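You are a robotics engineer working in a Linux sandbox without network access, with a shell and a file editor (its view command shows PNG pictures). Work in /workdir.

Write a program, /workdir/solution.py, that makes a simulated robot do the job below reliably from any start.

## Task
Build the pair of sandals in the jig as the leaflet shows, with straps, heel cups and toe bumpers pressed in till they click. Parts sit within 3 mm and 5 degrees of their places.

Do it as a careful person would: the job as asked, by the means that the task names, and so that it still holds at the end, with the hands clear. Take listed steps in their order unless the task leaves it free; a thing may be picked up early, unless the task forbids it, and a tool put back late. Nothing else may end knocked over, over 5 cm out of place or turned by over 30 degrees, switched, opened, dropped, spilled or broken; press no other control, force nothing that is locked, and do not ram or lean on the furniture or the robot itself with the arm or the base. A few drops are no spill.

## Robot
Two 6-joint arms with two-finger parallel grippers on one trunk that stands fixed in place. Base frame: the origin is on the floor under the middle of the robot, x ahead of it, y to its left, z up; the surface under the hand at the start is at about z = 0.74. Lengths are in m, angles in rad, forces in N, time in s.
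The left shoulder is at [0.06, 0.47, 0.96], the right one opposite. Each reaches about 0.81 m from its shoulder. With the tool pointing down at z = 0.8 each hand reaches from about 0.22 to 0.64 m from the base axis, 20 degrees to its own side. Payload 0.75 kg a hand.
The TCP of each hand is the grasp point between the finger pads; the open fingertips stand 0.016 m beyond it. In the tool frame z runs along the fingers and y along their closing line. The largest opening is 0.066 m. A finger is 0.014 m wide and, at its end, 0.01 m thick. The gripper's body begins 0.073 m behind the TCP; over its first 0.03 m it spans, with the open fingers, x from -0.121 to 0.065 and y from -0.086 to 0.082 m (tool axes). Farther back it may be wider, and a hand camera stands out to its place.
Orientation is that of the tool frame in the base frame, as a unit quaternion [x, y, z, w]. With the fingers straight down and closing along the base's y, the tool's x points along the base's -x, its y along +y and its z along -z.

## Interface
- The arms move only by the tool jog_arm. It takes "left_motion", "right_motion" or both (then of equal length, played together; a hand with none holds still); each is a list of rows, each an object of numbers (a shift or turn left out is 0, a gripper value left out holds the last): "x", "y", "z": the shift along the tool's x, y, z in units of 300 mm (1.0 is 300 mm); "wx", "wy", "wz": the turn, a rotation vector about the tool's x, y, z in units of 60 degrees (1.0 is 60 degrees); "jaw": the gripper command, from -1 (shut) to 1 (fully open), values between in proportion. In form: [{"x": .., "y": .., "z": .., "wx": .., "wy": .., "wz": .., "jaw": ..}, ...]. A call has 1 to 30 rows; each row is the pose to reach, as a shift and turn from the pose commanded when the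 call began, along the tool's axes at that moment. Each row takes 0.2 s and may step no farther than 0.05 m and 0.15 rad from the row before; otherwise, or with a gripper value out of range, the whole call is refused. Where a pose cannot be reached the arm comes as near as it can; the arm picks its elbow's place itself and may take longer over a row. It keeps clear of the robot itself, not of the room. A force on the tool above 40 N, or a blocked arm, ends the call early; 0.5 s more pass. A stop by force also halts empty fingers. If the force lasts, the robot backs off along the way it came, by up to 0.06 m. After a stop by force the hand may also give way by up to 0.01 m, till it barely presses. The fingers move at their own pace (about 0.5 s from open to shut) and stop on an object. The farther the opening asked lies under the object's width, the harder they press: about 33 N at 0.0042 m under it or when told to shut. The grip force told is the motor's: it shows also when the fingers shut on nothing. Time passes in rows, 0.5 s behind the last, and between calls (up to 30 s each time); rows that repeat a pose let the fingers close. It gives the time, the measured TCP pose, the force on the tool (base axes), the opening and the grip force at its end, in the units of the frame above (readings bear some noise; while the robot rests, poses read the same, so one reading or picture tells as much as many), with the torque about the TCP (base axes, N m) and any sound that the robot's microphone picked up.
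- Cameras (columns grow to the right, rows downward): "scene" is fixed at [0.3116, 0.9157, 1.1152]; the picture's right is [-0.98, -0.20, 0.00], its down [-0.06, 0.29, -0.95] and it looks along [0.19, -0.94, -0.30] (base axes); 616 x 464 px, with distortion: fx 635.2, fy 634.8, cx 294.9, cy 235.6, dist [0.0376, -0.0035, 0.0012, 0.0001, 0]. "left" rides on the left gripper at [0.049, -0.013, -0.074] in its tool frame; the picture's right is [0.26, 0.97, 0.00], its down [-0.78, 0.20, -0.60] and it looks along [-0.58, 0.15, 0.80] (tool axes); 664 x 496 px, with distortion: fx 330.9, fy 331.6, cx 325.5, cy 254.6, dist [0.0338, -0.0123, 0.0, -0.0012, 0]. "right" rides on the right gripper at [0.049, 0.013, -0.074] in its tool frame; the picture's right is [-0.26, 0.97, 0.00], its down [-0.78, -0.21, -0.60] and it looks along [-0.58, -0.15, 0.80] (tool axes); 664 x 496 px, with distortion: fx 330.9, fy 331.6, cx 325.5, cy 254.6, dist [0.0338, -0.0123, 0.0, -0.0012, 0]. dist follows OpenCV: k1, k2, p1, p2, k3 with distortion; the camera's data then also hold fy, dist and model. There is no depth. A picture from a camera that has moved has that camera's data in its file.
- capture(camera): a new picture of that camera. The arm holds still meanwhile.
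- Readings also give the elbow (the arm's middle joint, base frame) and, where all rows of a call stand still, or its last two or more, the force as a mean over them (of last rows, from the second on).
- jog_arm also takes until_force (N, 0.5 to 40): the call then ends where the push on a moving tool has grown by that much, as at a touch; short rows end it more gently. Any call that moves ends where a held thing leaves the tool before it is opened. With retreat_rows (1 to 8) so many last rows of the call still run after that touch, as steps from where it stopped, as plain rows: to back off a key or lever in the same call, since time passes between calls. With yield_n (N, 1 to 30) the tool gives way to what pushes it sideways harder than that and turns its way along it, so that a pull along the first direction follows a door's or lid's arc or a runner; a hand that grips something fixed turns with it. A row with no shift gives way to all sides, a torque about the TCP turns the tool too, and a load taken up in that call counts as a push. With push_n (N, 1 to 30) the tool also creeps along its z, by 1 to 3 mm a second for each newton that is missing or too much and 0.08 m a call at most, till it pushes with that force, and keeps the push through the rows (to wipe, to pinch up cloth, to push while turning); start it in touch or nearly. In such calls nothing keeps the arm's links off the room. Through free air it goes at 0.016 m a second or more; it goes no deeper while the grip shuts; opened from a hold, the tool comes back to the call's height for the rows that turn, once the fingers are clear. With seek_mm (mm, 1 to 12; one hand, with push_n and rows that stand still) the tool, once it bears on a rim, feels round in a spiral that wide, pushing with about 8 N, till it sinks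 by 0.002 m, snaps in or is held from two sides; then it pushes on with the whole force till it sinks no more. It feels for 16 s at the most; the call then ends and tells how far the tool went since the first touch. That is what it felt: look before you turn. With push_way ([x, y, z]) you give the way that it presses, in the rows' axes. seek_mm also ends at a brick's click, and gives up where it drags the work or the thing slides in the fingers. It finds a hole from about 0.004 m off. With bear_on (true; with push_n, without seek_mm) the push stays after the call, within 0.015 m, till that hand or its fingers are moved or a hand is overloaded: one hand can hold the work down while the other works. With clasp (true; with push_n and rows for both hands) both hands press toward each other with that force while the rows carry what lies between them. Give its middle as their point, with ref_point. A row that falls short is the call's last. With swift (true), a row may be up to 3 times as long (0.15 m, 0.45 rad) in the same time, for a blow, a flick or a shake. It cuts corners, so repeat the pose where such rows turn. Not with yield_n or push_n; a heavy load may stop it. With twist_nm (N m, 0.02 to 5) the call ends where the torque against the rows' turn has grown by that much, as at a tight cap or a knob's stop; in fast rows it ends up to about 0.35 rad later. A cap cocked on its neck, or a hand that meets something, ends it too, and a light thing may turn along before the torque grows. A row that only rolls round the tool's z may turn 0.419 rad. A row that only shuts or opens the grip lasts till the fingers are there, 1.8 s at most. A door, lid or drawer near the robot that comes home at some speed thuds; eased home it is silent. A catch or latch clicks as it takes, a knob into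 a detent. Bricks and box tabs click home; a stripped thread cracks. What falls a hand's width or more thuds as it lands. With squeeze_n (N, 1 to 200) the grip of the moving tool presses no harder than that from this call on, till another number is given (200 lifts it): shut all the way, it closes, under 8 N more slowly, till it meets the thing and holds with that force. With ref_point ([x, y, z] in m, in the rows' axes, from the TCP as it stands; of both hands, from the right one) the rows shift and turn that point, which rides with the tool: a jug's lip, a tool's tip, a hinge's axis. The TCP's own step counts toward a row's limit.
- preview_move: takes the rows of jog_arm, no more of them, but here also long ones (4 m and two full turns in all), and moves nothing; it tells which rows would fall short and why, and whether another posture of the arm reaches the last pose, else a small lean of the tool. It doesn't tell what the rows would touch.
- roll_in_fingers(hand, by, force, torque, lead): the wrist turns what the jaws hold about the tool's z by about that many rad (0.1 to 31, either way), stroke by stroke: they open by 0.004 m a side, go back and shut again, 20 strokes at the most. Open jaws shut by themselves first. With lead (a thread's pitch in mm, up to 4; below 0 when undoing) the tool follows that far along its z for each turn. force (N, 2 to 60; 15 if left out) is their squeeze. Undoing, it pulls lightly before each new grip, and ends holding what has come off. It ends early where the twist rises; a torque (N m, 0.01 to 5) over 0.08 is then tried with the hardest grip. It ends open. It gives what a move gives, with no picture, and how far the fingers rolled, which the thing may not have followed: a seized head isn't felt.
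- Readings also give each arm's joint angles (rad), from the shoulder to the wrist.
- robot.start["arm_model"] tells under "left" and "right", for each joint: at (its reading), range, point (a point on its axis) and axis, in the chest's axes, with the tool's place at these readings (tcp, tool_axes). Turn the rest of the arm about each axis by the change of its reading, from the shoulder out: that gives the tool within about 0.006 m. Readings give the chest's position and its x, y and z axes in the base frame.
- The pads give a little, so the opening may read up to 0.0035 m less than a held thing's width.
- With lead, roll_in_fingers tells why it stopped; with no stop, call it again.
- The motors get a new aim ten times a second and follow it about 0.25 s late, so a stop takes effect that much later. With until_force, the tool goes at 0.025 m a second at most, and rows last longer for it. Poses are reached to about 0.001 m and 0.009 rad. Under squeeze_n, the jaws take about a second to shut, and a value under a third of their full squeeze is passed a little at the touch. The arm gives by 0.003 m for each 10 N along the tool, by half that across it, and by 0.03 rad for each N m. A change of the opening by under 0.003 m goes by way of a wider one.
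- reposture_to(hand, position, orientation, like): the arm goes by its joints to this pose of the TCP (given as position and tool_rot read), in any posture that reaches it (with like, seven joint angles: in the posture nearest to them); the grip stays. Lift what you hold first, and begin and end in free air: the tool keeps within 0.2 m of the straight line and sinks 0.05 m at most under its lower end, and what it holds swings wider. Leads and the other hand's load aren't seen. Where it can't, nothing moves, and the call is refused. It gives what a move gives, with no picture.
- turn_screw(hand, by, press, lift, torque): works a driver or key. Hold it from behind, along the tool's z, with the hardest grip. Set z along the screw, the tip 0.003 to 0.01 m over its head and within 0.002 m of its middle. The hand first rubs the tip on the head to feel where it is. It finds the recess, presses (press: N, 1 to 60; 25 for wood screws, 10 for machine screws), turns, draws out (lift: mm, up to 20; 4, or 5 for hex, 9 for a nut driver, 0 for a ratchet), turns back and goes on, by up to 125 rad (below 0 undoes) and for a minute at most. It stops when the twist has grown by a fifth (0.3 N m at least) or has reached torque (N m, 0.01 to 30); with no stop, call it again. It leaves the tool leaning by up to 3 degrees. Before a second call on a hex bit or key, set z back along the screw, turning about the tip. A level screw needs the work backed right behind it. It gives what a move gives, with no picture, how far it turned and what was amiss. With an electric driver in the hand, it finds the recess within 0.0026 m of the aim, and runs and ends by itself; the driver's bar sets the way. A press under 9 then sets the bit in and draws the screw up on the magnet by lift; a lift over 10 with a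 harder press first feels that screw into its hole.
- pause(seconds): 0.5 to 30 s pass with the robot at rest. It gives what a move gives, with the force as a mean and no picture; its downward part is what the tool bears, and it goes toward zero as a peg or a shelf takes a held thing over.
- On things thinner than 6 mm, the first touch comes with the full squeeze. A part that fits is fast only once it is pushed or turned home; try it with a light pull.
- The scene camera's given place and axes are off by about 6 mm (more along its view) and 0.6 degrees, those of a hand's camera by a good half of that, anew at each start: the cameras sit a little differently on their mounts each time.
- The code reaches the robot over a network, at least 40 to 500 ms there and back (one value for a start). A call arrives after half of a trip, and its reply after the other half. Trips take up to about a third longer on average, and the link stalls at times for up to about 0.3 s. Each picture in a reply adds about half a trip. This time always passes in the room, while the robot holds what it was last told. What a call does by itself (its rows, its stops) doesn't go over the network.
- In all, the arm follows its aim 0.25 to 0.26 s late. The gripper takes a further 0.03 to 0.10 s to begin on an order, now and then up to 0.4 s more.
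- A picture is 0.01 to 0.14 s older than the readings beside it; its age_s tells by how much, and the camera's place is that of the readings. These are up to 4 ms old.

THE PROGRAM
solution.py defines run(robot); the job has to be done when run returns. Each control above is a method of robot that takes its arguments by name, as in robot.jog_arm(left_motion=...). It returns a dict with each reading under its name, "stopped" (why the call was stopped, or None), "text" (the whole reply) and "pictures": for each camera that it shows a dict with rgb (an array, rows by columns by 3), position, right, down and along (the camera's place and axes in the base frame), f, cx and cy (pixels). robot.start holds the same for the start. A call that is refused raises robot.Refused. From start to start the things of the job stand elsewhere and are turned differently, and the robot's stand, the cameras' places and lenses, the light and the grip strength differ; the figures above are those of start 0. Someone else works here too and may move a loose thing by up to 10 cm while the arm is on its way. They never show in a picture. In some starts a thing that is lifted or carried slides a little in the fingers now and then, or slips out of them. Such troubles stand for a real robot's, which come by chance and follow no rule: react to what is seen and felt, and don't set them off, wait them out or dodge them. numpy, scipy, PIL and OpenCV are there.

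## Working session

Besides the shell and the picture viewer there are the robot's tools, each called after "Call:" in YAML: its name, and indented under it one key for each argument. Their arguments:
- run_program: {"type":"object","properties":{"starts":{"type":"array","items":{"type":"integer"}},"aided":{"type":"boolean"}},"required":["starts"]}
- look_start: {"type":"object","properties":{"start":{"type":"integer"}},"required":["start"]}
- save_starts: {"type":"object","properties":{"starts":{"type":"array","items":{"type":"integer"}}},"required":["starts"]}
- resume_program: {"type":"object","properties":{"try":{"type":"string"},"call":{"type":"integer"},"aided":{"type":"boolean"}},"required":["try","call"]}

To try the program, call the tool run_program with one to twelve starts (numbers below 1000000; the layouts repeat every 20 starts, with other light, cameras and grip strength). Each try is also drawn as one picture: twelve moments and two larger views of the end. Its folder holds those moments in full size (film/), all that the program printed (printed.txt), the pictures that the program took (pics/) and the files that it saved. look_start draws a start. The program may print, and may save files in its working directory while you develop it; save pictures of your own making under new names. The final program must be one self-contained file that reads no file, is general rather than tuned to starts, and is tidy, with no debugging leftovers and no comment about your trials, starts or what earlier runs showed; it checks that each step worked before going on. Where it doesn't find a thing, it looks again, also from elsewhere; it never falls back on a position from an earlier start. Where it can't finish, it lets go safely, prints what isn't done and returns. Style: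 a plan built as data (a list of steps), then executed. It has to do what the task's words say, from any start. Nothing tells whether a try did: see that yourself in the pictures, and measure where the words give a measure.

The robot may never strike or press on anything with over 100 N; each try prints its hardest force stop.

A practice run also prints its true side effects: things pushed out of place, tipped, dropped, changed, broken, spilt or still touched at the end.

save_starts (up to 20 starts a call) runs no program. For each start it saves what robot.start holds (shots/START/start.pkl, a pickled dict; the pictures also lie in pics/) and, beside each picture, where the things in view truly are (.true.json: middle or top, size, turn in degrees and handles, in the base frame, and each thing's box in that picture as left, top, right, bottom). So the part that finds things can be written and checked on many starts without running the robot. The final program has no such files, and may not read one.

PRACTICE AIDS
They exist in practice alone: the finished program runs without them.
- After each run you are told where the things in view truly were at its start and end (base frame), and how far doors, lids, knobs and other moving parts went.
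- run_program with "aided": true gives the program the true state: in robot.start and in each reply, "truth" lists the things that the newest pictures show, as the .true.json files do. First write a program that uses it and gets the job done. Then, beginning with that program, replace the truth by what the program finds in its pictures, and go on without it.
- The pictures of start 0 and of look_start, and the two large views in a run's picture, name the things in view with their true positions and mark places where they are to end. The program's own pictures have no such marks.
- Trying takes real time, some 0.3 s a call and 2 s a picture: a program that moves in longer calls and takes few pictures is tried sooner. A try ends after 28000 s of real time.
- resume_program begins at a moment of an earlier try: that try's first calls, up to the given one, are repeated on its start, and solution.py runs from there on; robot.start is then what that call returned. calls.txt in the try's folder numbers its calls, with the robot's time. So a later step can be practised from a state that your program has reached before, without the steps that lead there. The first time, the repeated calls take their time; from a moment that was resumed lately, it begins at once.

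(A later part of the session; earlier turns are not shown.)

```bash
cd /workdir && cat src/h_job.py
```

```text
# ---------------------------------------------------------------- the job

Step = namedtuple("Step", "action arguments")
PLAN = [Step("calibrate", [1]), Step("calibrate", [-1]), Step("find_jig", []),
        Step("survey", [1]), Step("survey", [-1]),
        Step("fit", ["outsole", 1]), Step("fit", ["outsole", -1]),
        Step("fit", ["shank", -1]), Step("fit", ["shank", 1]),
        Step("fit", ["heel cushion", 1]), Step("fit", ["ball cushion", 1]),
        Step("fit", ["heel cushion", -1]), Step("fit", ["ball cushion", -1]),
        Step("check", [INSERTS, 1]), Step("check", [INSERTS, -1]),
        Step("fit", ["footbed", -1]), Step("fit", ["footbed", 1]),
        Step("fit", ["heel cup", -1]), Step("fit", ["heel cup", 1]),
        Step("fit", ["toe bumper", -1]), Step("fit", ["toe bumper", 1]),
        Step("fit", ["toe strap", 1]), Step("fit", ["middle strap", 1]), Step("fit", ["instep strap", 1]),
        Step("fit", ["toe strap", -1]), Step("fit", ["middle strap", -1]), Step("fit", ["instep strap", -1]),
        Step("check", [SOCKETS, -1]), Step("check", [SOCKETS, 1])]
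ATTEMPTS = 6

# How deep (mm) a part sinks into its place, and how high its worst corner may stand for it to count as in there.
ENTRY = {"outsole": 7, "footbed": 13, **dict.fromkeys(INSERTS, 7), **dict.fromkeys(SOCKETS, PEG)}
PROUD = {"outsole": 2, "footbed": 2, **dict.fromkeys(INSERTS, 4), **dict.fromkeys(SOCKETS, PEG - 5)}
ASIDES = ((0, 0), (0, 0), (-0.9, 0), (0, 0.9), (0, -0.9), (0.9, 0))
LOOKOUTS = ((0.33, 0.17), (0.36, 0.36), (0.42, 0.36), (0.30, 0.30), (0.42, 0.22))
TIP = np.array([7.0, 0, 16]) * MM
CLEAR_OF_RACK = np.array([-0.045, 0, 0.025])


class Builder:
    def __init__(self, robot):
        self.world = World(robot)
        self.hands, self.parts, self.link = self.world.hands, self.world.parts, self.world.link
        self.part, self.setbacks = None, Counter()

    # ------------------------------------------------------------ moving about

    def travel(self, hand, target):
        """Goes up, over everything on the way, and down to the target or as near above it as is safe."""
        relief, points = Relief(self.world), hand_points(hand.opening)
        if hand.load is not None:
            points = np.vstack([points, apply(hand.load.pose, hand.load.points[::3])])
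        way, roundabout = hand.way_to(target)
        rooms = [min(relief.room(apply(at, points), 15), apply(at, points)[:, 2].min() - TABLE - 0.018) for at in way]
        height = max(at[2, 3] - room for at, room in zip(way, rooms)) + 0.012
        rise = [way[0]] * int(way[0][2, 3] < height - 0.004)
        for stop in rise + way[8:17:8] * int(roundabout) + [target]:
            hand.move(shifted(stop, UP * max(0, height - stop[2, 3])))

    def park(self, hand):
        hand.opening = OPEN
        self.travel(hand, pose([0.38, self.world.midline + hand.side * 0.3, 0.92], attitude(0, 10 * DEG)))

    def make_way_for(self, hand):
        other = self.hands[-hand.side]
        if other.side * (other.tool[1, 3] - self.world.midline) < 0.25 or other.tool[2, 3] < 0.88:
            self.park(other)

    def peer(self, spot, distance, heading=0, tilt=10):
        """Brings the nearer hand's camera before a spot, and returns that hand."""
        hand = self.hands[1 if spot[1] > self.world.midline else -1]
        self.make_way_for(hand)
        hand.opening = OPEN
        self.travel(hand, aim(hand, spot, UP * distance, heading, tilt, 0.02))
        return hand

    # ------------------------------------------------------------ looking round

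    def lookouts(self, hand):
        """Takes the hand to one place after another from which it overlooks its half of the bench."""
        for x, y in LOOKOUTS:
            target = pose([x, self.world.midline + hand.side * y, 1.0], attitude(0, 0))
            if hand.looked_from is None:
                with suppress(Trouble):
                    hand.start_from(target)
            if norm(difference(hand.command, target)) > 0.001:
                hand.move(target)
            yield

    def calibrate(self, side):
        hand = self.hands[side]
        if not any(calibrate_mount(hand, self.world.snap(hand)) for _ in self.lookouts(hand)):
            raise Trouble(f"the {hand.name} camera does not show the fingers")

    def find_jig(self):
        """Finds the jig, and behind it the rack with its parts."""
        world = self.world
        for hand in self.hands.values():
            for _ in self.lookouts(hand):
                picture = world.snap(hand)
                if world.search(picture, hand, world.jig, (0.24, 0.66, -0.4, 0.3)):
                    world.put(world.rack, None, world.jig.pose @ pose([0.18, 0, 0]), spread([15, 15, 0.05], [0.02, 0.02, 2]))
                    for kind, side in itertools.product(SOCKETS, (1, -1)):
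                        world.put(self.parts[kind, side], world.rack, rack_place(kind, side), SEATED)
                    if world.track(picture, hand, world.rack):
                        return
                world.lose(world.rack)
                for part in self.parts.values():
                    world.put(part, None, None, NOTHING)
        raise Trouble("the jig and the rack are not to be seen")

    def survey(self, side):
        """Finds the loose parts of one sandal. Any that stay unseen are sought when their turn comes."""
        world, hand = self.world, self.hands[side]
        loose = [self.parts[kind, side] for kind in COLOURS if kind not in SOCKETS]
        area = (0.26, 0.62, *sorted(self.world.midline + side * np.array([0.11, 0.57])))
        for number, _ in enumerate(self.lookouts(hand)):
            picture = world.look(hand, distance=0.6)
            missing = [part for part in loose if part.pose is None and not world.search(picture, hand, part, area)]
            if number and not missing:
                break
        world.note("survey", hand.name, number, [(p.kind, round(p.quality, 2)) for p in loose if p.pose is not None])

    def locate(self, part):
        """Seeks a part that has strayed: round its last place first, then all over the bench."""
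        world, seat_site = self.world, self.seat_site(part)
        hints = [self.place_of(seat_site)] + ([] if part.last_place is None else [part.last_place])
        last = apply(hints[-1], part.middle)[:2]
        if part.kind in SOCKETS:
            hints.append(world.place(world.rack) @ rack_place(part.kind, part.side))
        spots = [last + step for step in ((0, 0), (-0.07, 0.07), (-0.07, -0.07), (0.06, 0))]
        grid = itertools.product((0.33, 0.55), self.world.midline + np.linspace(-0.48, 0.48, 7))
        for x, y in spots + sorted(grid, key=lambda spot: norm(spot - last)):
            hand = self.peer([x, y, TABLE], 0.17)
            picture = world.look(hand, distance=0.35)
            area = (max(x - 0.2, 0.2), min(x + 0.2, 0.74), y - 0.2, y + 0.2)
            if world.search(picture, hand, part, area, hints) and self.examine(part, hints):
                break
            world.put(part, None, None, NOTHING)
        else:
            raise Trouble(f"the {part} is nowhere to be seen")
        part.askew = True
        part.pose = part.pose @ max(symmetries(part), key=lambda turn: (part.pose @ turn)[2, 2])
        if self.is_in(part):
            world.hand_over(part, seat_site.base, SEATED * 4)
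        elif part.kind not in SOCKETS and part.pose[2, 2] > np.cos(5 * DEG) and \
                np.ptp(np.r_[apply(part.pose, part.rims[-1][0])[:, 2], TABLE]) < 0.003:
            part.askew = False
            world.level(part, TABLE)
        world.note("located", str(part), part.askew, np.round(world.place(part)[:3, 3], 4), np.round(rotvec(world.place(part)[:3, :3]) / DEG))

    def examine(self, part, hints):
        """Looks at a part from close by and from several sides, until two views agree. Tells whether they did."""
        world, agreeing, failures = self.world, 0, 0
        for heading, tilt in ((-35, 24), (35, 24), (0, 0), (-60, 10), (60, 10)):
            place = world.place(part)
            x, y, z = apply(place, part.middle)
            hand = self.peer([x, y, z], 0.05 + 0.4 * part.radius, heading, tilt)
            picture = world.look(hand, part, [CROOKED])
            world.note("examine", str(part), round(part.quality, 2), np.round(difference(world.place(part), place) / UNITS, 1))
            if part.quality > 0.6:
                agreeing += 1
            elif world.search(picture, hand, part, (x - 0.07, x + 0.07, y - 0.07, y + 0.07), [world.place(part), *hints]):
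                agreeing = 1
            else:
                failures += 1
                world.put(part, None, place, FALLEN)
            if 2 in (agreeing, failures):
                break
        return agreeing == 2

    # ------------------------------------------------------------ where a part is, against where it is to go

    def seat_site(self, part):
        base = self.parts["footbed" if part.kind in SOCKETS else "outsole", part.side]
        return Site(self.world.jig if part.kind == "outsole" else base, seat(part.kind, part.side), ENTRY[part.kind], 0)

    def place_of(self, site):
        return self.world.place(site.base) @ site.pose

    def offset(self, part, site):
        """The nudge from a site to the part, in the site's axes."""
        offset = inverse(self.place_of(site)) @ self.world.place(part)
        return difference(offset @ max(symmetries(part), key=lambda turn: np.trace((offset @ turn)[:3, :3])), np.eye(4))

    def miss(self, part, site, aside=(0, 0)):
        """How far (mm) a part is off a site at its worst corner: sideways, and upward."""
        delta, (length, width) = self.offset(part, site), abs(part.box[:, :2]).max(0)
        twist = abs(delta[5]) * max(length, width) * (part.kind != "heel cushion")
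        self.world.last_miss = np.round(delta / UNITS, 1)  # note
        return norm(delta[:2] / MM - aside) + twist / MM, (delta[2] + abs(delta[3:5]) @ [width, length]) / MM

    def is_in(self, part):
        if part.pose is None or self.seat_site(part).base.pose is None or isinstance(part.parent, Hand):
            return False
        sideways, upward = self.miss(part, self.seat_site(part))
        return sideways < 4.5 and -7 < upward < PROUD[part.kind]

    # ------------------------------------------------------------ picking

    def sight(self, part, move):
        """Hovers over a part with open fingers. Tells whether it lies where the move takes it to lie."""
        world, hand = self.world, move.hand
        expected = world.place(part)
        tool = expected @ move.tool
        hover = shifted(tool, UP * (apply(expected, part.points)[:, 2].max() + 0.03 - tool[2, 3]))
        self.make_way_for(hand)
        hand.opening = opening_for(move.hold)
        self.travel(hand, hover)
        if norm(difference(hand.tool, hover)[:3]) > 0.008:
            hand.move(hover)
        picture = world.look(hand, part, [CROOKED if part.askew else FOUND if part.parent is None else SEATED * 9])
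        moved = difference(world.place(part), expected)
        world.note("seen", round(part.quality, 2), np.round(moved / UNITS, 1))
        if part not in picture.seen:
            world.lose(part)
            return False
        return norm(moved[:3]) < 0.012 and norm(moved[3:]) < 10 * DEG

    def reach(self, hand, target):
        """Lowers the open fingers round a part."""
        if norm(difference(hand.tool, target)[:2]) > 0.003:
            hand.move(shifted(target, UP * (hand.tool[2, 3] - target[2, 3] - 0.006)))
        heights = []
        for attempt in range(8):
            hand.approach(target)
            heights.append(hand.tool[2, 3] - target[2, 3])
            if attempt > 1 and min(heights[-3:]) > 0.003:
                break
            miss = np.abs(difference(hand.tool, target)[:3] @ target[:3, :3]) / MM
            self.world.note("reach", np.round(difference(hand.tool, target) / UNITS, 1))
            if miss[1] < 3 and norm(miss[::2]) < 1.8 + 0.4 * attempt:
                return
        raise Trouble(f"the {hand.name} hand did not get to the {self.part}")

    def square_up(self, part, move):
        """Shut fingers draw a loose part to their middle, and turn one with flat sides to their pads."""
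        tool = move.hand.tool
        held, nominal = inverse(tool) @ part.pose, inverse(move.tool)
        if part.kind in INSERTS:
            closing = held[:3, :3] @ move.tool[:3, 1]
            held = nudged(held, np.r_[0, 0, 0, np.cross(closing, [0, 1, 0])])
        part.pose = tool @ shifted(held, [0, -apply(held @ inverse(nominal), PAD)[1], 0])

    def draw(self, hand, height):
        """Pulls the held part straight up in short steps; an arm that falls behind would drag it aside and jam it."""
        start, part, pull, risen = hand.tool, hand.load, 1.5, 0
        for step in [2] + [5] * 9:
            before = risen
            hand.move(shifted(start, UP * (risen + step * MM)), SLOW, -pull)
            risen = hand.tool[2, 3] - start[2, 3]
            self.world.note("  draw", pull, np.round(difference(hand.tool, start)[:3] / MM, 1), hand.gap, self.link.robot.last[hand.name + "_contact_force"])
            if risen > height:
                return
            pull = min(pull + 1.5, 9) if risen - before < 2 * MM else pull
        hand.move(start, SLOW)
        self.let_go(hand, None)
        raise Trouble(f"the {part} is stuck")

    def pick(self, part, move):
        world, hand, width = self.world, move.hand, move.hold.width * MM
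        self.reach(hand, world.place(part) @ move.tool)
        hand.shut(FIRM if move.hold.width == PINCH else LIGHT if part.kind in SOCKETS else FULL)
        world.note("gap", hand.gap, width)
        if not max(width - 0.006, 0.002) < hand.gap < width + (0.012 if move.hold.width == PINCH else 0.004):
            raise Trouble(f"the fingers did not close on the {part}")
        if part.parent is None:
            self.square_up(part, move)
        world.loosen(part, RELEASED if part.askew else LOOSE * 4 if part.parent is None else SEATED)
        world.look(hand, part, [CROOKED] * part.askew)
        if part.kind in INSERTS and part.parent is None:
            self.square_up(part, move)
        world.hand_over(part, hand, HELD * (25 if part.askew else 4))
        hand.load, hand.load_width, start = part, width, hand.tool
        world.note("held", round(part.quality, 2), np.round(difference(inverse(part.pose), move.tool) / UNITS, 1))
        if part.kind in SOCKETS or part.askew:
            self.draw(hand, (ENTRY[part.kind] + 4) * MM)
        hand.squeeze = FULL
        if abs(start[0, 3] - world.rack.pose[0, 3]) < 0.02 and part.kind in SOCKETS:
            hand.move(shifted(hand.tool, CLEAR_OF_RACK))

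    # ------------------------------------------------------------ putting down

    def tool_for(self, part, site, height, aside=(0, 0)):
        place = self.place_of(site)
        return shifted(place, (place[:3, :2] @ aside + UP * height) * MM) @ inverse(part.pose)

    def line_up(self, hand, site, height, aside):
        """Hovers with the part over a site until the camera shows it true. Tells whether it came near enough."""
        part = hand.load
        for _ in range(4):
            for attempt in range(5):
                hand.approach(self.tool_for(part, site, height, aside))
                if self.miss(part, site, aside)[0] < 0.7 + 0.2 * attempt:
                    break
            self.world.look(hand)
            error = self.miss(part, site, aside)[0]
            self.world.note("hover", attempt, self.world.last_miss, round(part.quality, 2))
            if error < 1.2:
                break
        return error < 2.5

    def sink(self, hand, site, height, push, aside=(0, 0)):
        """Lowers the part to a height (mm) over a site, with a push (N). Gives the height that it came to."""
        hand.move(self.tool_for(hand.load, site, height, aside), SLOW, push)
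        self.world.note("sink", height, push, self.miss(hand.load, site) and self.world.last_miss, self.link.clicks)
        return self.miss(hand.load, site)[1]

    def enter(self, hand, site):
        """Gets the part started in its holes or its pocket, lifting it again wherever it meets a rim."""
        part, started = hand.load, site.entry - 2.7
        for aside in ASIDES:
            if self.line_up(hand, site, site.entry + (5 if part.radius > 0.05 else 4), aside):
                drag = 0
                for push in (1.5, 2, 2):
                    if self.sink(hand, site, site.entry - 4.5, push, np.add(aside, drag)) < started:
                        return
                    drag = np.clip(aside - self.offset(part, site)[:2] / MM, -1.5, 1.5)
                self.world.look(hand)
                if self.miss(part, site)[1] < started:
                    return
                self.world.note("blocked", self.world.last_miss)
        raise Trouble(f"the {part} does not go into the {site.base}")

    def put(self, hand, site):
        world, part = self.world, hand.load
        clicking = part.kind in SOCKETS and site.base not in (None, world.rack)
        self.travel(hand, self.tool_for(part, site, site.entry + 10))
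        if site.base is not None and site.base.side:
            world.loosen(site.base, spread([0.3, 0.3, 0], [0, 0, 0.15]))
        world.look(hand)
        if site.base is not None and site.base.side and site.base.quality < 0.25:
            world.lose(site.base)
            raise Trouble(f"the {site.base} is no longer in its place")
        if site.base is None:
            hand.approach(self.tool_for(part, site, 6))
            self.sink(hand, site, -1, 2)
        else:
            self.enter(hand, site)
            clicks = self.link.clicks
            for push in (5, 9) if clicking else (4, 8):
                if self.sink(hand, site, 0, push) < 1.2 and not clicking or self.link.clicks > clicks:
                    break
        self.let_go(hand, site.base, 3 * clicking)
        picture = world.look(hand, part, [CROOKED])
        world.note("placed", str(part), self.miss(part, site) and world.last_miss, round(part.quality, 2), self.link.clicks)
        if part not in picture.seen or not self.is_in(part):
            world.lose(part)

    def let_go(self, hand, base, push=0):
        world, part = self.world, hand.load
        top = apply(world.place(part), part.points)[:, 2].max()
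        world.hand_over(part, base, RELEASED)
        hand.load, part.askew = None, True
        hand.release(hand.load_width + FINGER_PLAY, max(top + 0.028 - hand.tool[2, 3], 0.02), push)

    # ------------------------------------------------------------ pressing home

    def press(self, part):
        """Presses on a pegged part with the tips of the shut fingers, harder and harder until it clicks."""
        world, hand = self.world, self.hands[part.side]
        spot = np.array([WALLS[part.kind][0][-1][0] * MM if part.kind in WALLS else 0, 0, part.box[1, 2]])
        home = apply(self.place_of(self.seat_site(part)), spot)
        axes = aim(hand, home, TIP, 0, 10, 0.06)[:3, :3]

        def tool(place, height):
            return pose(apply(place, spot) + UP * height, axes) @ pose(-TIP)

        self.make_way_for(hand)
        hand.opening = 0
        self.travel(hand, tool(world.place(part), 0.02))
        world.look(hand)
        for attempt in range(6):
            hand.approach(tool(world.place(part), 0.007))
            miss = difference(hand.tool, tool(world.place(part), 0))
            world.note("press", str(part), round(part.quality, 2), np.round(miss[:3] / MM, 1))
            if norm(miss[:2]) < (1.3 + 0.2 * attempt) * MM:
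                break
        clicks = self.link.clicks
        for push in (5, 10, 16, 22):
            hand.move(tool(self.place_of(self.seat_site(part)), 0), SLOW, push)
            world.note("  pushed", push, np.round(difference(hand.tool, tool(self.place_of(self.seat_site(part)), 0))[:3] / MM, 1), self.link.clicks)
            if self.link.clicks > clicks:
                break
        hand.release(0, 0.025)

    def click_in(self, part):
        """Presses this part, then the others, until as many clicks have been heard as parts are fitted."""
        world = self.world
        fitted = [other for other in self.parts.values() if other.kind in SOCKETS and self.is_in(other)]
        for other in sorted(fitted, key=lambda other: norm(world.place(other)[:3, 3] - world.place(part)[:3, 3])):
            if self.link.clicks < len(fitted):
                self.press(other)
        if self.link.clicks < len(fitted):
            world.lose(part)
            self.locate(part)
            if not self.is_in(part) or self.miss(part, self.seat_site(part))[1] > 3:
                self.link.clicks = len(fitted) - 1
                return False
        self.link.clicks = len(fitted)
        return True

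    # ------------------------------------------------------------ the steps

    def fit(self, kind, side):
        """Brings a part to its place from wherever it is, until it is seen, and where it clicks heard, to be in."""
        world = self.world
        part = self.parts[kind, side]
        site = self.seat_site(part)
        if site.base.pose is None:
            self.fit(site.base.kind, side)
        self.part = part
        for _ in range(8):
            if part.pose is None:
                self.locate(part)
            if self.is_in(part) and (kind not in SOCKETS or self.click_in(part)):
                if kind in SOCKETS:
                    world.put(part, site.base, shifted(site.pose, UP * MM), SEATED)
                else:
                    world.level(part, site.pose[2, 3])
                self.part, part.askew = None, False
                return
            move = plan_move(world, part, site, self.setbacks)
            part.pose = part.pose @ move.symmetry
            if self.sight(part, move):
                self.setbacks[part, move.hand, move.hold] += 1
                self.pick(part, move)
                self.put(move.hand, move.site)
                self.setbacks[part, move.hand, move.hold] -= 1
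        raise Trouble(f"the {part} will not go into its place")

    def check(self, kinds, side):
        """Looks over a layer of one sandal, and fits anew what is not in its place."""
        world = self.world
        hand = self.peer(apply(world.place(self.parts["outsole", side]), [0, 0, 0.02]), 0.09)
        seen = world.look(hand).seen
        for kind in kinds:
            part = self.parts[kind, side]
            if part not in seen and part.pose is not None:
                hand = self.peer(apply(world.place(part), part.middle), 0.06)
                seen |= world.look(hand, part, [RELEASED]).seen
            world.note("check", str(part), part in seen, round(part.quality, 2))
            if part not in seen:
                world.lose(part)
            self.fit(kind, side)

    def set_aside(self, hand):
        """Puts the held part down at the handiest free site or, failing that, straight below."""
        world, part = self.world, hand.load
        relief = Relief(world)
        sites = rest_sites(world, relief, part)
        with suppress(Trouble):
            if sites:
                tools = np.array([self.tool_for(part, site, 2) for site in sites])
                costs = tool_costs(hand, relief, tools, hand.load_width + FINGER_PLAY, 0.03) + [site.cost for site in sites]
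                if costs.min() < COST_LIMIT:
                    self.put(hand, sites[np.argmin(costs)])
        if hand.holding:
            with suppress(Trouble):
                hand.move(shifted(hand.tool, -UP * max(relief.room(apply(world.place(part), part.points)), 0)), SLOW, 1.5)

    def recover(self):
        """Frees the hands after a trouble. The part that was being worked on is then to be sought anew."""
        for hand in self.hands.values():
            if hand.holding:
                self.set_aside(hand)
        if self.part is not None:
            self.world.lose(self.part)
        for hand in self.hands.values():
            hand.load, hand.squeeze = None, FULL
            if hand.tool[2, 3] < 0.88 or 0.002 < hand.gap and hand.opening == 0:
                with suppress(Trouble):
                    hand.release(hand.gap + FINGER_PLAY if hand.gap > 0.002 else 0, 0.04)

    def do(self, step):
        """Carries out a step, starting it anew after each trouble. Tells whether it worked."""
        for _ in range(ATTEMPTS):
            try:
                getattr(self, step.action)(*step.arguments)
                return True
            except (Trouble, np.linalg.LinAlgError) as trouble:
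                print(f"Trouble: {trouble}.")
                self.recover()
        return False


def run(robot):
    builder = Builder(robot)
    finished = all(builder.do(step) for step in PLAN)
    for hand in builder.hands.values():
        with suppress(Trouble):
            builder.park(hand)
    if finished:
        print("Both sandals are built.")
    else:
        missing = [str(part) for part in builder.parts.values() if not builder.is_in(part)]
        print("Not done:", ", ".join(missing) or "the last check of the sandals")
```

```bash
cd /workdir && cat src/a_head.py src/e_arm.py
```

```text
"""Builds the pair of sandals in the jig, in the order of the leaflet."""
import itertools
from collections import Counter, namedtuple
from contextlib import suppress

import cv2
import numpy as np
from scipy.interpolate import CubicSpline
from scipy.spatial.transform import Rotation

MM = 0.001
DEG = np.pi / 180
TABLE = 0.74
UP = np.array([0.0, 0.0, 1.0])
UNITS = np.repeat([MM, DEG], 3)


# ---------------------------------------------------------------- poses (4 x 4 matrices)

def rot(vector):
    return cv2.Rodrigues(np.array(vector, float))[0]


def rotvec(matrix):
    return Rotation.from_matrix(matrix).as_rotvec()


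def rx(angle):
    return rot([angle, 0, 0])


def ry(angle):
    return rot([0, angle, 0])


def rz(angle):
    return rot([0, 0, angle])


def pose(position=(0, 0, 0), axes=None):
    out = np.eye(4)
    out[:3, 3] = position
    if axes is not None:
        out[:3, :3] = axes
    return out


def inverse(a):
    return pose(-a[:3, :3].T @ a[:3, 3], a[:3, :3].T)


def apply(a, points):
    return np.asarray(points) @ a[:3, :3].T + a[:3, 3]


def nudged(a, delta):
    """The pose shifted by delta[:3] and turned about its origin by delta[3:], in the outer axes."""
    return pose(a[:3, 3] + delta[:3], rot(delta[3:]) @ a[:3, :3])


def shifted(a, shift):
    return pose(a[:3, 3] + shift, a[:3, :3])


def difference(a, b):
    """The nudge that takes pose b to pose a."""
    return np.r_[a[:3, 3] - b[:3, 3], rotvec(a[:3, :3] @ b[:3, :3].T)]


def turned(axes):
    """Takes a nudge into other axes."""
    out = np.zeros((6, 6))
    out[:3, :3] = out[3:, 3:] = axes
    return out


def yaw_of(a):
    return np.arctan2(a[1, 0], a[0, 0])


def unit(vectors):
    return vectors / np.maximum(np.linalg.norm(vectors, axis=-1, keepdims=True), 1e-12)


def norm(vector):
    return float(np.linalg.norm(vector))


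# ---------------------------------------------------------------- the arms

DOWN = np.diag([-1.0, 1, -1])
JOINT_AXES = np.eye(3)[[2, 1, 1, 2, 1, 2]]
LINKS = np.array([[0, 0, 0], [0.06, 0, 0.3], [0, 0, 0.3], [0, 0, 0], [0, 0, 0.1997], [0, 0, 0]])
RANGES = np.array([[-3.04, -1.8, 0.5, -3.04, 0.02, -3.04], [3.04, 1.219, 3.09, 3.04, 2.19, 3.04]])
REACH, BIG_TURN = 0.599, 1.6
OPEN = 0.066
LIGHT, FIRM, FULL = 8, 20, 200
MOUNTS = {"left": pose([0.049, -0.0125, -0.074], rot(np.array([-31.19, -24.01, 72.36]) * DEG)),
          "right": pose([0.049, 0.0125, -0.074], rot(np.array([-25.68, -33.41, 100.85]) * DEG))}
STIFFNESS = np.array([70.0, 250, 230, 100, 100, 14])

# The trim takes readings to true poses: joint offsets, bending under weight, shifts of base and tool, and a
# remainder that wanders as the arm moves.
TRIM_DOUBT = np.r_[[0.035] * 3, [0.05] * 3, [0.02] * 4, [0.005] * 3, [0.001] * 3, [0.005] * 3, [0.0006] * 3, [0.002] * 3]
WANDER = slice(19, 25)

# The lag takes commands to readings: a bias and a friction band for each joint, sag under weight, and a shift of
# the controller's aim.
LAG = np.r_[[0] * 6, 0.0053, 0.026, 0.03, 0.0026, 0.003, 0.006, 0.045, 0.022, 0.03, 0.06, [0] * 3]
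LAG_DOUBT = np.r_[[0.002] * 6, 0.001, 0.004, 0.005, 0.0007, 0.001, 0.0015, 0.006, 0.01, 0.03, 0.03, [0.001] * 3]
STICK_SLIP = np.array([1.5, 2.4, 4.0, 2.5, 3.5, 3.5]) * 0.001
BIAS, AIM = slice(0, 6), slice(16, 19)


Pace = namedtuple("Pace", "last growth most")
BRISK, GENTLE = Pace(0.003, 0.8, 0.032), Pace(0.0015, 0.4, 0.016)
SLOW, RISING = Pace(0.0015, 0.3, 0.005), Pace(0.004, 0.5, 0.006)


class Trouble(Exception):
    """A move or a look did not work out."""


class Link:
    """The robot, with a count of the clicks that it has heard, less the pops of parts that came out again."""

    def __init__(self, robot):
        self.robot, self.clicks = robot, 0

    def call(self, control, **arguments):
        try:
            reply = getattr(self.robot, control)(**arguments)
        except self.robot.Refused as refusal:
            raise Trouble(f"{control} was refused: {refusal}") from refusal
        heard = str(reply.get("heard"))
        self.clicks += heard.count("snap") - heard.count("pop")
        return reply


def attitude(yaw, tilt):
    """Tool axes with the fingers leaning forward by tilt, then turned about the vertical."""
    return rz(yaw) @ ry(-tilt) @ DOWN


def length_of(delta):
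    return max(norm(delta[:3]), 0.3 * norm(delta[3:]), 1e-9)


def paced(poses, pace):
    """Rows along a chain of poses. They shorten toward its end, so that the arm does not swing past it."""
    poses = poses[::-1]
    deltas = [difference(b, a) for a, b in zip(poses, poses[1:])]
    marks = np.r_[0, np.cumsum([length_of(delta) for delta in deltas])]
    rows, left = [], 0.0
    while left < marks[-1]:
        leg = np.searchsorted(marks, left, "right") - 1
        rows.append(nudged(poses[leg], deltas[leg] * (left - marks[leg]) / length_of(deltas[leg])))
        left += min(pace.most, pace.last + pace.growth * left)
    return rows[::-1]


class Hand:
    """One arm: its readings, its kinematics, and moves to true poses that allow for sag and friction."""

    def __init__(self, link, name):
        self.link, self.name = link, name
        self.side = 1 if name == "left" else -1
        self.signs = np.where(JOINT_AXES[:, 2] > 0, -self.side, 1)
        self.shoulder = np.array([0.06, 0.47 * self.side, 0.96])
        self.mount, self.trim, self.slot = MOUNTS[name], np.zeros(len(TRIM_DOUBT)), None
        self.gains, self.looked_from, self.load, self.load_width = None, None, None, 0
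        self.read(link.robot.start)
        self.command, self.opening, self.squeeze = self.forward(self.angles)[0], OPEN, FULL
        self.lag, self.lag_covariance = LAG.copy(), np.diag(LAG_DOUBT ** 2)
        self.ways, self.run, self.adrift = np.ones(6), np.zeros(6), False

    def read(self, reply):
        self.angles = np.delete(reply[self.name + "_joint angles"], 2)
        self.gap = reply[self.name + "_finger_gap"]

    @property
    def holding(self):
        return self.load is not None and self.gap > max(self.load_width - 0.012, 0.3 * self.load_width)

    def forward(self, angles):
        """The tool's pose and its Jacobian."""
        place, axes, points, ways = self.shoulder, np.eye(3), [], []
        for axis, link, angle in zip(JOINT_AXES * self.signs[:, None], LINKS, angles):
            points.append(place)
            ways.append(axes @ axis)
            axes = axes @ rot(axis * angle)
            place = place + axes @ link
        return pose(place, axes), np.hstack([np.cross(ways, place - np.array(points)), ways]).T

    def wrist(self, tools):
        return tools[..., :3, 3] - tools[..., :3, 2] * LINKS[4, 2] - self.shoulder

    def solve(self, tools):
        """The joint angles for a pose, or for many."""
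        x, y, z = self.wrist(tools).T
        upper, lower, crank = norm(LINKS[1]), LINKS[2, 2], np.arctan2(LINKS[1, 0], LINKS[1, 2])
        span = np.minimum(x * x + y * y + z * z, REACH ** 2)
        bend = np.arccos(np.clip((span - upper ** 2 - lower ** 2) / (2 * upper * lower), -1, 1))
        waist = np.arctan2(y, x)
        lean = np.arctan2(np.hypot(x, y), z) - np.arctan2(lower * np.sin(bend), upper + lower * np.cos(bend))
        rest = Rotation.from_euler("ZY", np.array([waist, lean + bend]).T).inv().as_matrix() @ tools[..., :3, :3]
        wrist = (np.arctan2(rest[..., 1, 2], rest[..., 0, 2]), np.arccos(np.clip(rest[..., 2, 2], -1, 1)),
                 np.arctan2(rest[..., 2, 1], -rest[..., 2, 0]))
        return self.signs * np.array([waist, lean - crank, bend + crank, *wrist]).T

    def true_pose(self, angles):
        """Where the tool truly is at these readings, and how that changes with the trim."""
        weight = -self.forward(angles)[1][2, 1:5]
        tool, jacobian = self.forward(angles + self.trim[:6] + np.r_[0, weight * self.trim[6:10], 0])
        slopes = np.hstack([jacobian, jacobian[:, 1:5] * weight, np.eye(6)[:, :3], turned(tool[:3, :3]), np.eye(6)])
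        return nudged(tool, slopes[:, 10:] @ self.trim[10:]), slopes

    @property
    def tool(self):
        return self.true_pose(self.angles)[0]

    @property
    def camera(self):
        return self.tool @ self.mount

    def reading_for(self, target):
        """The pose that the arm reads when the tool is truly at the target."""
        reading = target
        for _ in range(4):
            angles = self.solve(reading)
            reading = nudged(self.forward(angles)[0], difference(target, self.true_pose(angles)[0]))
        return reading

    def strain(self, targets, reserve):
        """How far (rad) each of many true poses lies beyond the arm's easy range, with a reserve for the shoulder."""
        targets = pose(-self.trim[10:13]) @ targets @ pose(-self.trim[13:16], rot(-self.trim[16:19]))
        angles = self.solve(targets) - self.trim[:6]
        far = np.linalg.norm(targets[:, :2, 3] - self.shoulder[:2], axis=1)
        angles[:, 1:3] -= np.c_[far, far - norm(LINKS[1]) * np.sin(angles[:, 1] + 0.2)] * self.trim[6:8]
        margins = np.array([0.1, reserve, 0.16, 0.8, 0.18, 0.25])
        beyond = np.maximum(RANGES[0] + margins - angles, angles + margins - RANGES[1]).max(1)
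        too_far = np.linalg.norm(self.wrist(targets), axis=1) - REACH
        return np.maximum(0, beyond) + 10 * np.maximum(0, too_far)

    def lag_slopes(self, angles, friction=1.0):
        weight = -self.forward(angles)[1][2, 1:5]
        drag = friction * self.ways * np.r_[1, np.maximum(weight[:2], 0.2), 1, 1, 1]
        return np.hstack([np.eye(6), -np.diag(drag), np.eye(6)[:, 1:5] * weight])

    def command_for(self, angles, push=0.0, friction=1.0):
        """The command that draws the joints to these readings, there to bear down with push (N)."""
        lag = self.lag_slopes(angles, friction) @ self.lag[:AIM.start]
        aim = angles - lag - push * self.forward(angles)[1][2] / STIFFNESS
        command = shifted(self.forward(np.clip(aim, *RANGES))[0], -self.lag[AIM])
        return self.forward(np.clip(self.solve(command), *RANGES))[0]

    def doubt_lag(self, bias, aim):
        self.lag_covariance[BIAS, BIAS] += bias ** 2 * np.eye(6)
        self.lag_covariance[AIM, AIM] += aim ** 2 * np.eye(3)

    def learn_lag(self):
        """Learns from the joints that ran freely at the end of a move."""
        aim, ran = self.solve(shifted(self.command, self.lag[AIM])), self.run > 0.0025
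        slopes = np.hstack([self.lag_slopes(self.angles), np.linalg.pinv(self.forward(aim)[1])[:, :3]])[ran]
        miss = (self.angles - aim)[ran] - slopes[:, :AIM.start] @ self.lag[:AIM.start]
        noise = np.diag(STICK_SLIP[ran] ** 2)
        surprise = miss @ np.linalg.solve(slopes @ self.lag_covariance @ slopes.T + noise, miss) > 18
        self.doubt_lag(0.001 * surprise, 0.004 * surprise)
        gain = self.lag_covariance @ slopes.T @ np.linalg.inv(slopes @ self.lag_covariance @ slopes.T + noise)
        self.lag += gain @ miss
        self.lag_covariance -= gain @ slopes @ self.lag_covariance
        self.doubt_lag(0, 0.001 * surprise)

    def send(self, rows, openings=()):
        """Plays commanded poses as rows, the first of them with openings of their own. Tells whether all ran."""
        openings = [*openings, *[self.opening] * len(rows)]
        for first in range(0, len(rows), 30):
            motion = []
            for row, opening in zip(rows[first:first + 30], openings[first:]):
                step = inverse(self.command) @ row
                values = np.r_[step[:3, 3] / 0.3, rotvec(step[:3, :3]) / (60 * DEG), 2 * opening / OPEN - 1]
                motion.append(dict(zip(("x", "y", "z", "wx", "wy", "wz", "jaw"), map(float, values))))
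            reply = self.link.call("jog_arm", **{self.name + "_motion": motion}, squeeze_n=self.squeeze)
            self.read(reply)
            self.command = rows[first + len(motion) - 1]
            fell_short = reply["stopped"] or "out of reach" in reply["text"]
            if fell_short:
                self.command, self.adrift = self.command_for(self.angles, friction=0.5), True
                self.take_up()
            if self.load is not None and (not self.holding or "left the tool" in str(reply["stopped"])):
                self.load_width = np.inf
                raise Trouble(f"the {self.load} slipped from the fingers")
            if reply["stopped"]:
                raise Trouble(f"the {self.name} hand was {reply['stopped']}")
            if fell_short:
                return False
        return True

    def commands_along(self, track, push=0.0):
        """The commands that take the joints through a list of readings, taking up the slack where one turns back."""
        commands, before = [], self.angles
        for angles in track:
            turning = (angles - before) * self.ways < -0.0005
            self.ways = np.where(turning, -self.ways, self.ways)
            if turning.any():
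                commands.append(self.command_for(before))
            onward = np.maximum((angles - before) * self.ways, 0)
            self.run, before = np.where(turning, 0, self.run) + onward, before + onward * self.ways
            commands.append(self.command_for(angles, push * (angles is track[-1])))
        self.doubt_lag(0.0002 + 0.002 * abs(track[-1] - self.angles).max(), 0.0002)
        return commands

    def follow(self, track, pace, push=None):
        """Takes the joints through a list of readings. With a push (N), the tool may end in touch."""
        self.take_up()
        done = self.send(paced([self.command, *self.commands_along(track, push or 0.0)], pace))
        if done and push is None and not self.adrift:
            self.learn_lag()
        else:
            self.run = np.zeros(6)
        return done

    def release(self, opening, rise, push=0.0):
        """Eases off to a push (N), opens the fingers and rises, all in one go, so that the hand does not jump."""
        eased = self.command_for(self.angles, push, friction=0.0)
        easing = paced([self.command, eased], SLOW) + [eased]
        away = self.commands_along(self.track_to(self.reading_for(shifted(self.tool, UP * rise))))
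        before, self.opening, self.run = self.opening, min(opening, OPEN), np.zeros(6)
        self.send(easing + [eased] * 2 + paced([eased, *away], RISING), [before] * len(easing))

    def way_to(self, target):
        """True poses along the straight way to a target. A big turn goes the way round that the joints allow."""
        tool, shares = self.tool, np.linspace(0, 1, 25)
        delta, change = difference(target, tool), self.solve(self.reading_for(target)) - self.angles
        way = [nudged(tool, delta * share) for share in shares]
        if abs(change[3:]).max() > BIG_TURN:
            way = [pose(at[:3, 3], self.true_pose(self.angles + change * share)[0][:3, :3]) for at, share in zip(way, shares)]
        return way, abs(change[3:]).max() > BIG_TURN

    def track_to(self, reading):
        """Readings along the straight way to a pose."""
        delta = difference(self.forward(self.angles)[0], reading)
        count = int(length_of(delta) / 0.015) + 1
        return [self.solve(nudged(reading, delta * left / count)) for left in range(count)[::-1]]

    def move(self, target, pace=BRISK, push=None):
        return self.follow(self.track_to(self.reading_for(target)), pace, push)

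    def approach(self, target, pace=GENTLE, back=0.004):
        """Goes to a true pose so that each joint ends running the way it will run when the tool goes on down."""
        reading = self.reading_for(target)
        goal = self.solve(reading)
        descent = goal - self.solve(shifted(reading, UP * back))
        before = goal - np.where(descent < 0, -1, 1) * np.clip(abs(descent), back, 3 * back)
        return self.follow(self.track_to(self.forward(before)[0]) + [goal], pace)

    def shut(self, squeeze):
        self.opening, self.squeeze = 0, squeeze
        self.send([self.command] * 3)

    def start_from(self, target):
        """Goes to a pose by the joints, so that the commanded pose is known exactly."""
        reply = self.link.call("reposture_to", hand=self.name, position=target[:3, 3].tolist(),
                               orientation=Rotation.from_matrix(target[:3, :3]).as_quat().tolist(),
                               like=np.insert(self.solve(target), 2, 0).tolist())
        self.read(reply)
        self.adrift = bool(reply["stopped"])
        self.command = self.command_for(self.angles, friction=0.5) if self.adrift else target

    def take_up(self):
        """A move that ends early leaves the commanded pose in doubt. This settles it again."""
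        if self.adrift:
            with suppress(Trouble):
                self.start_from(self.command)
```

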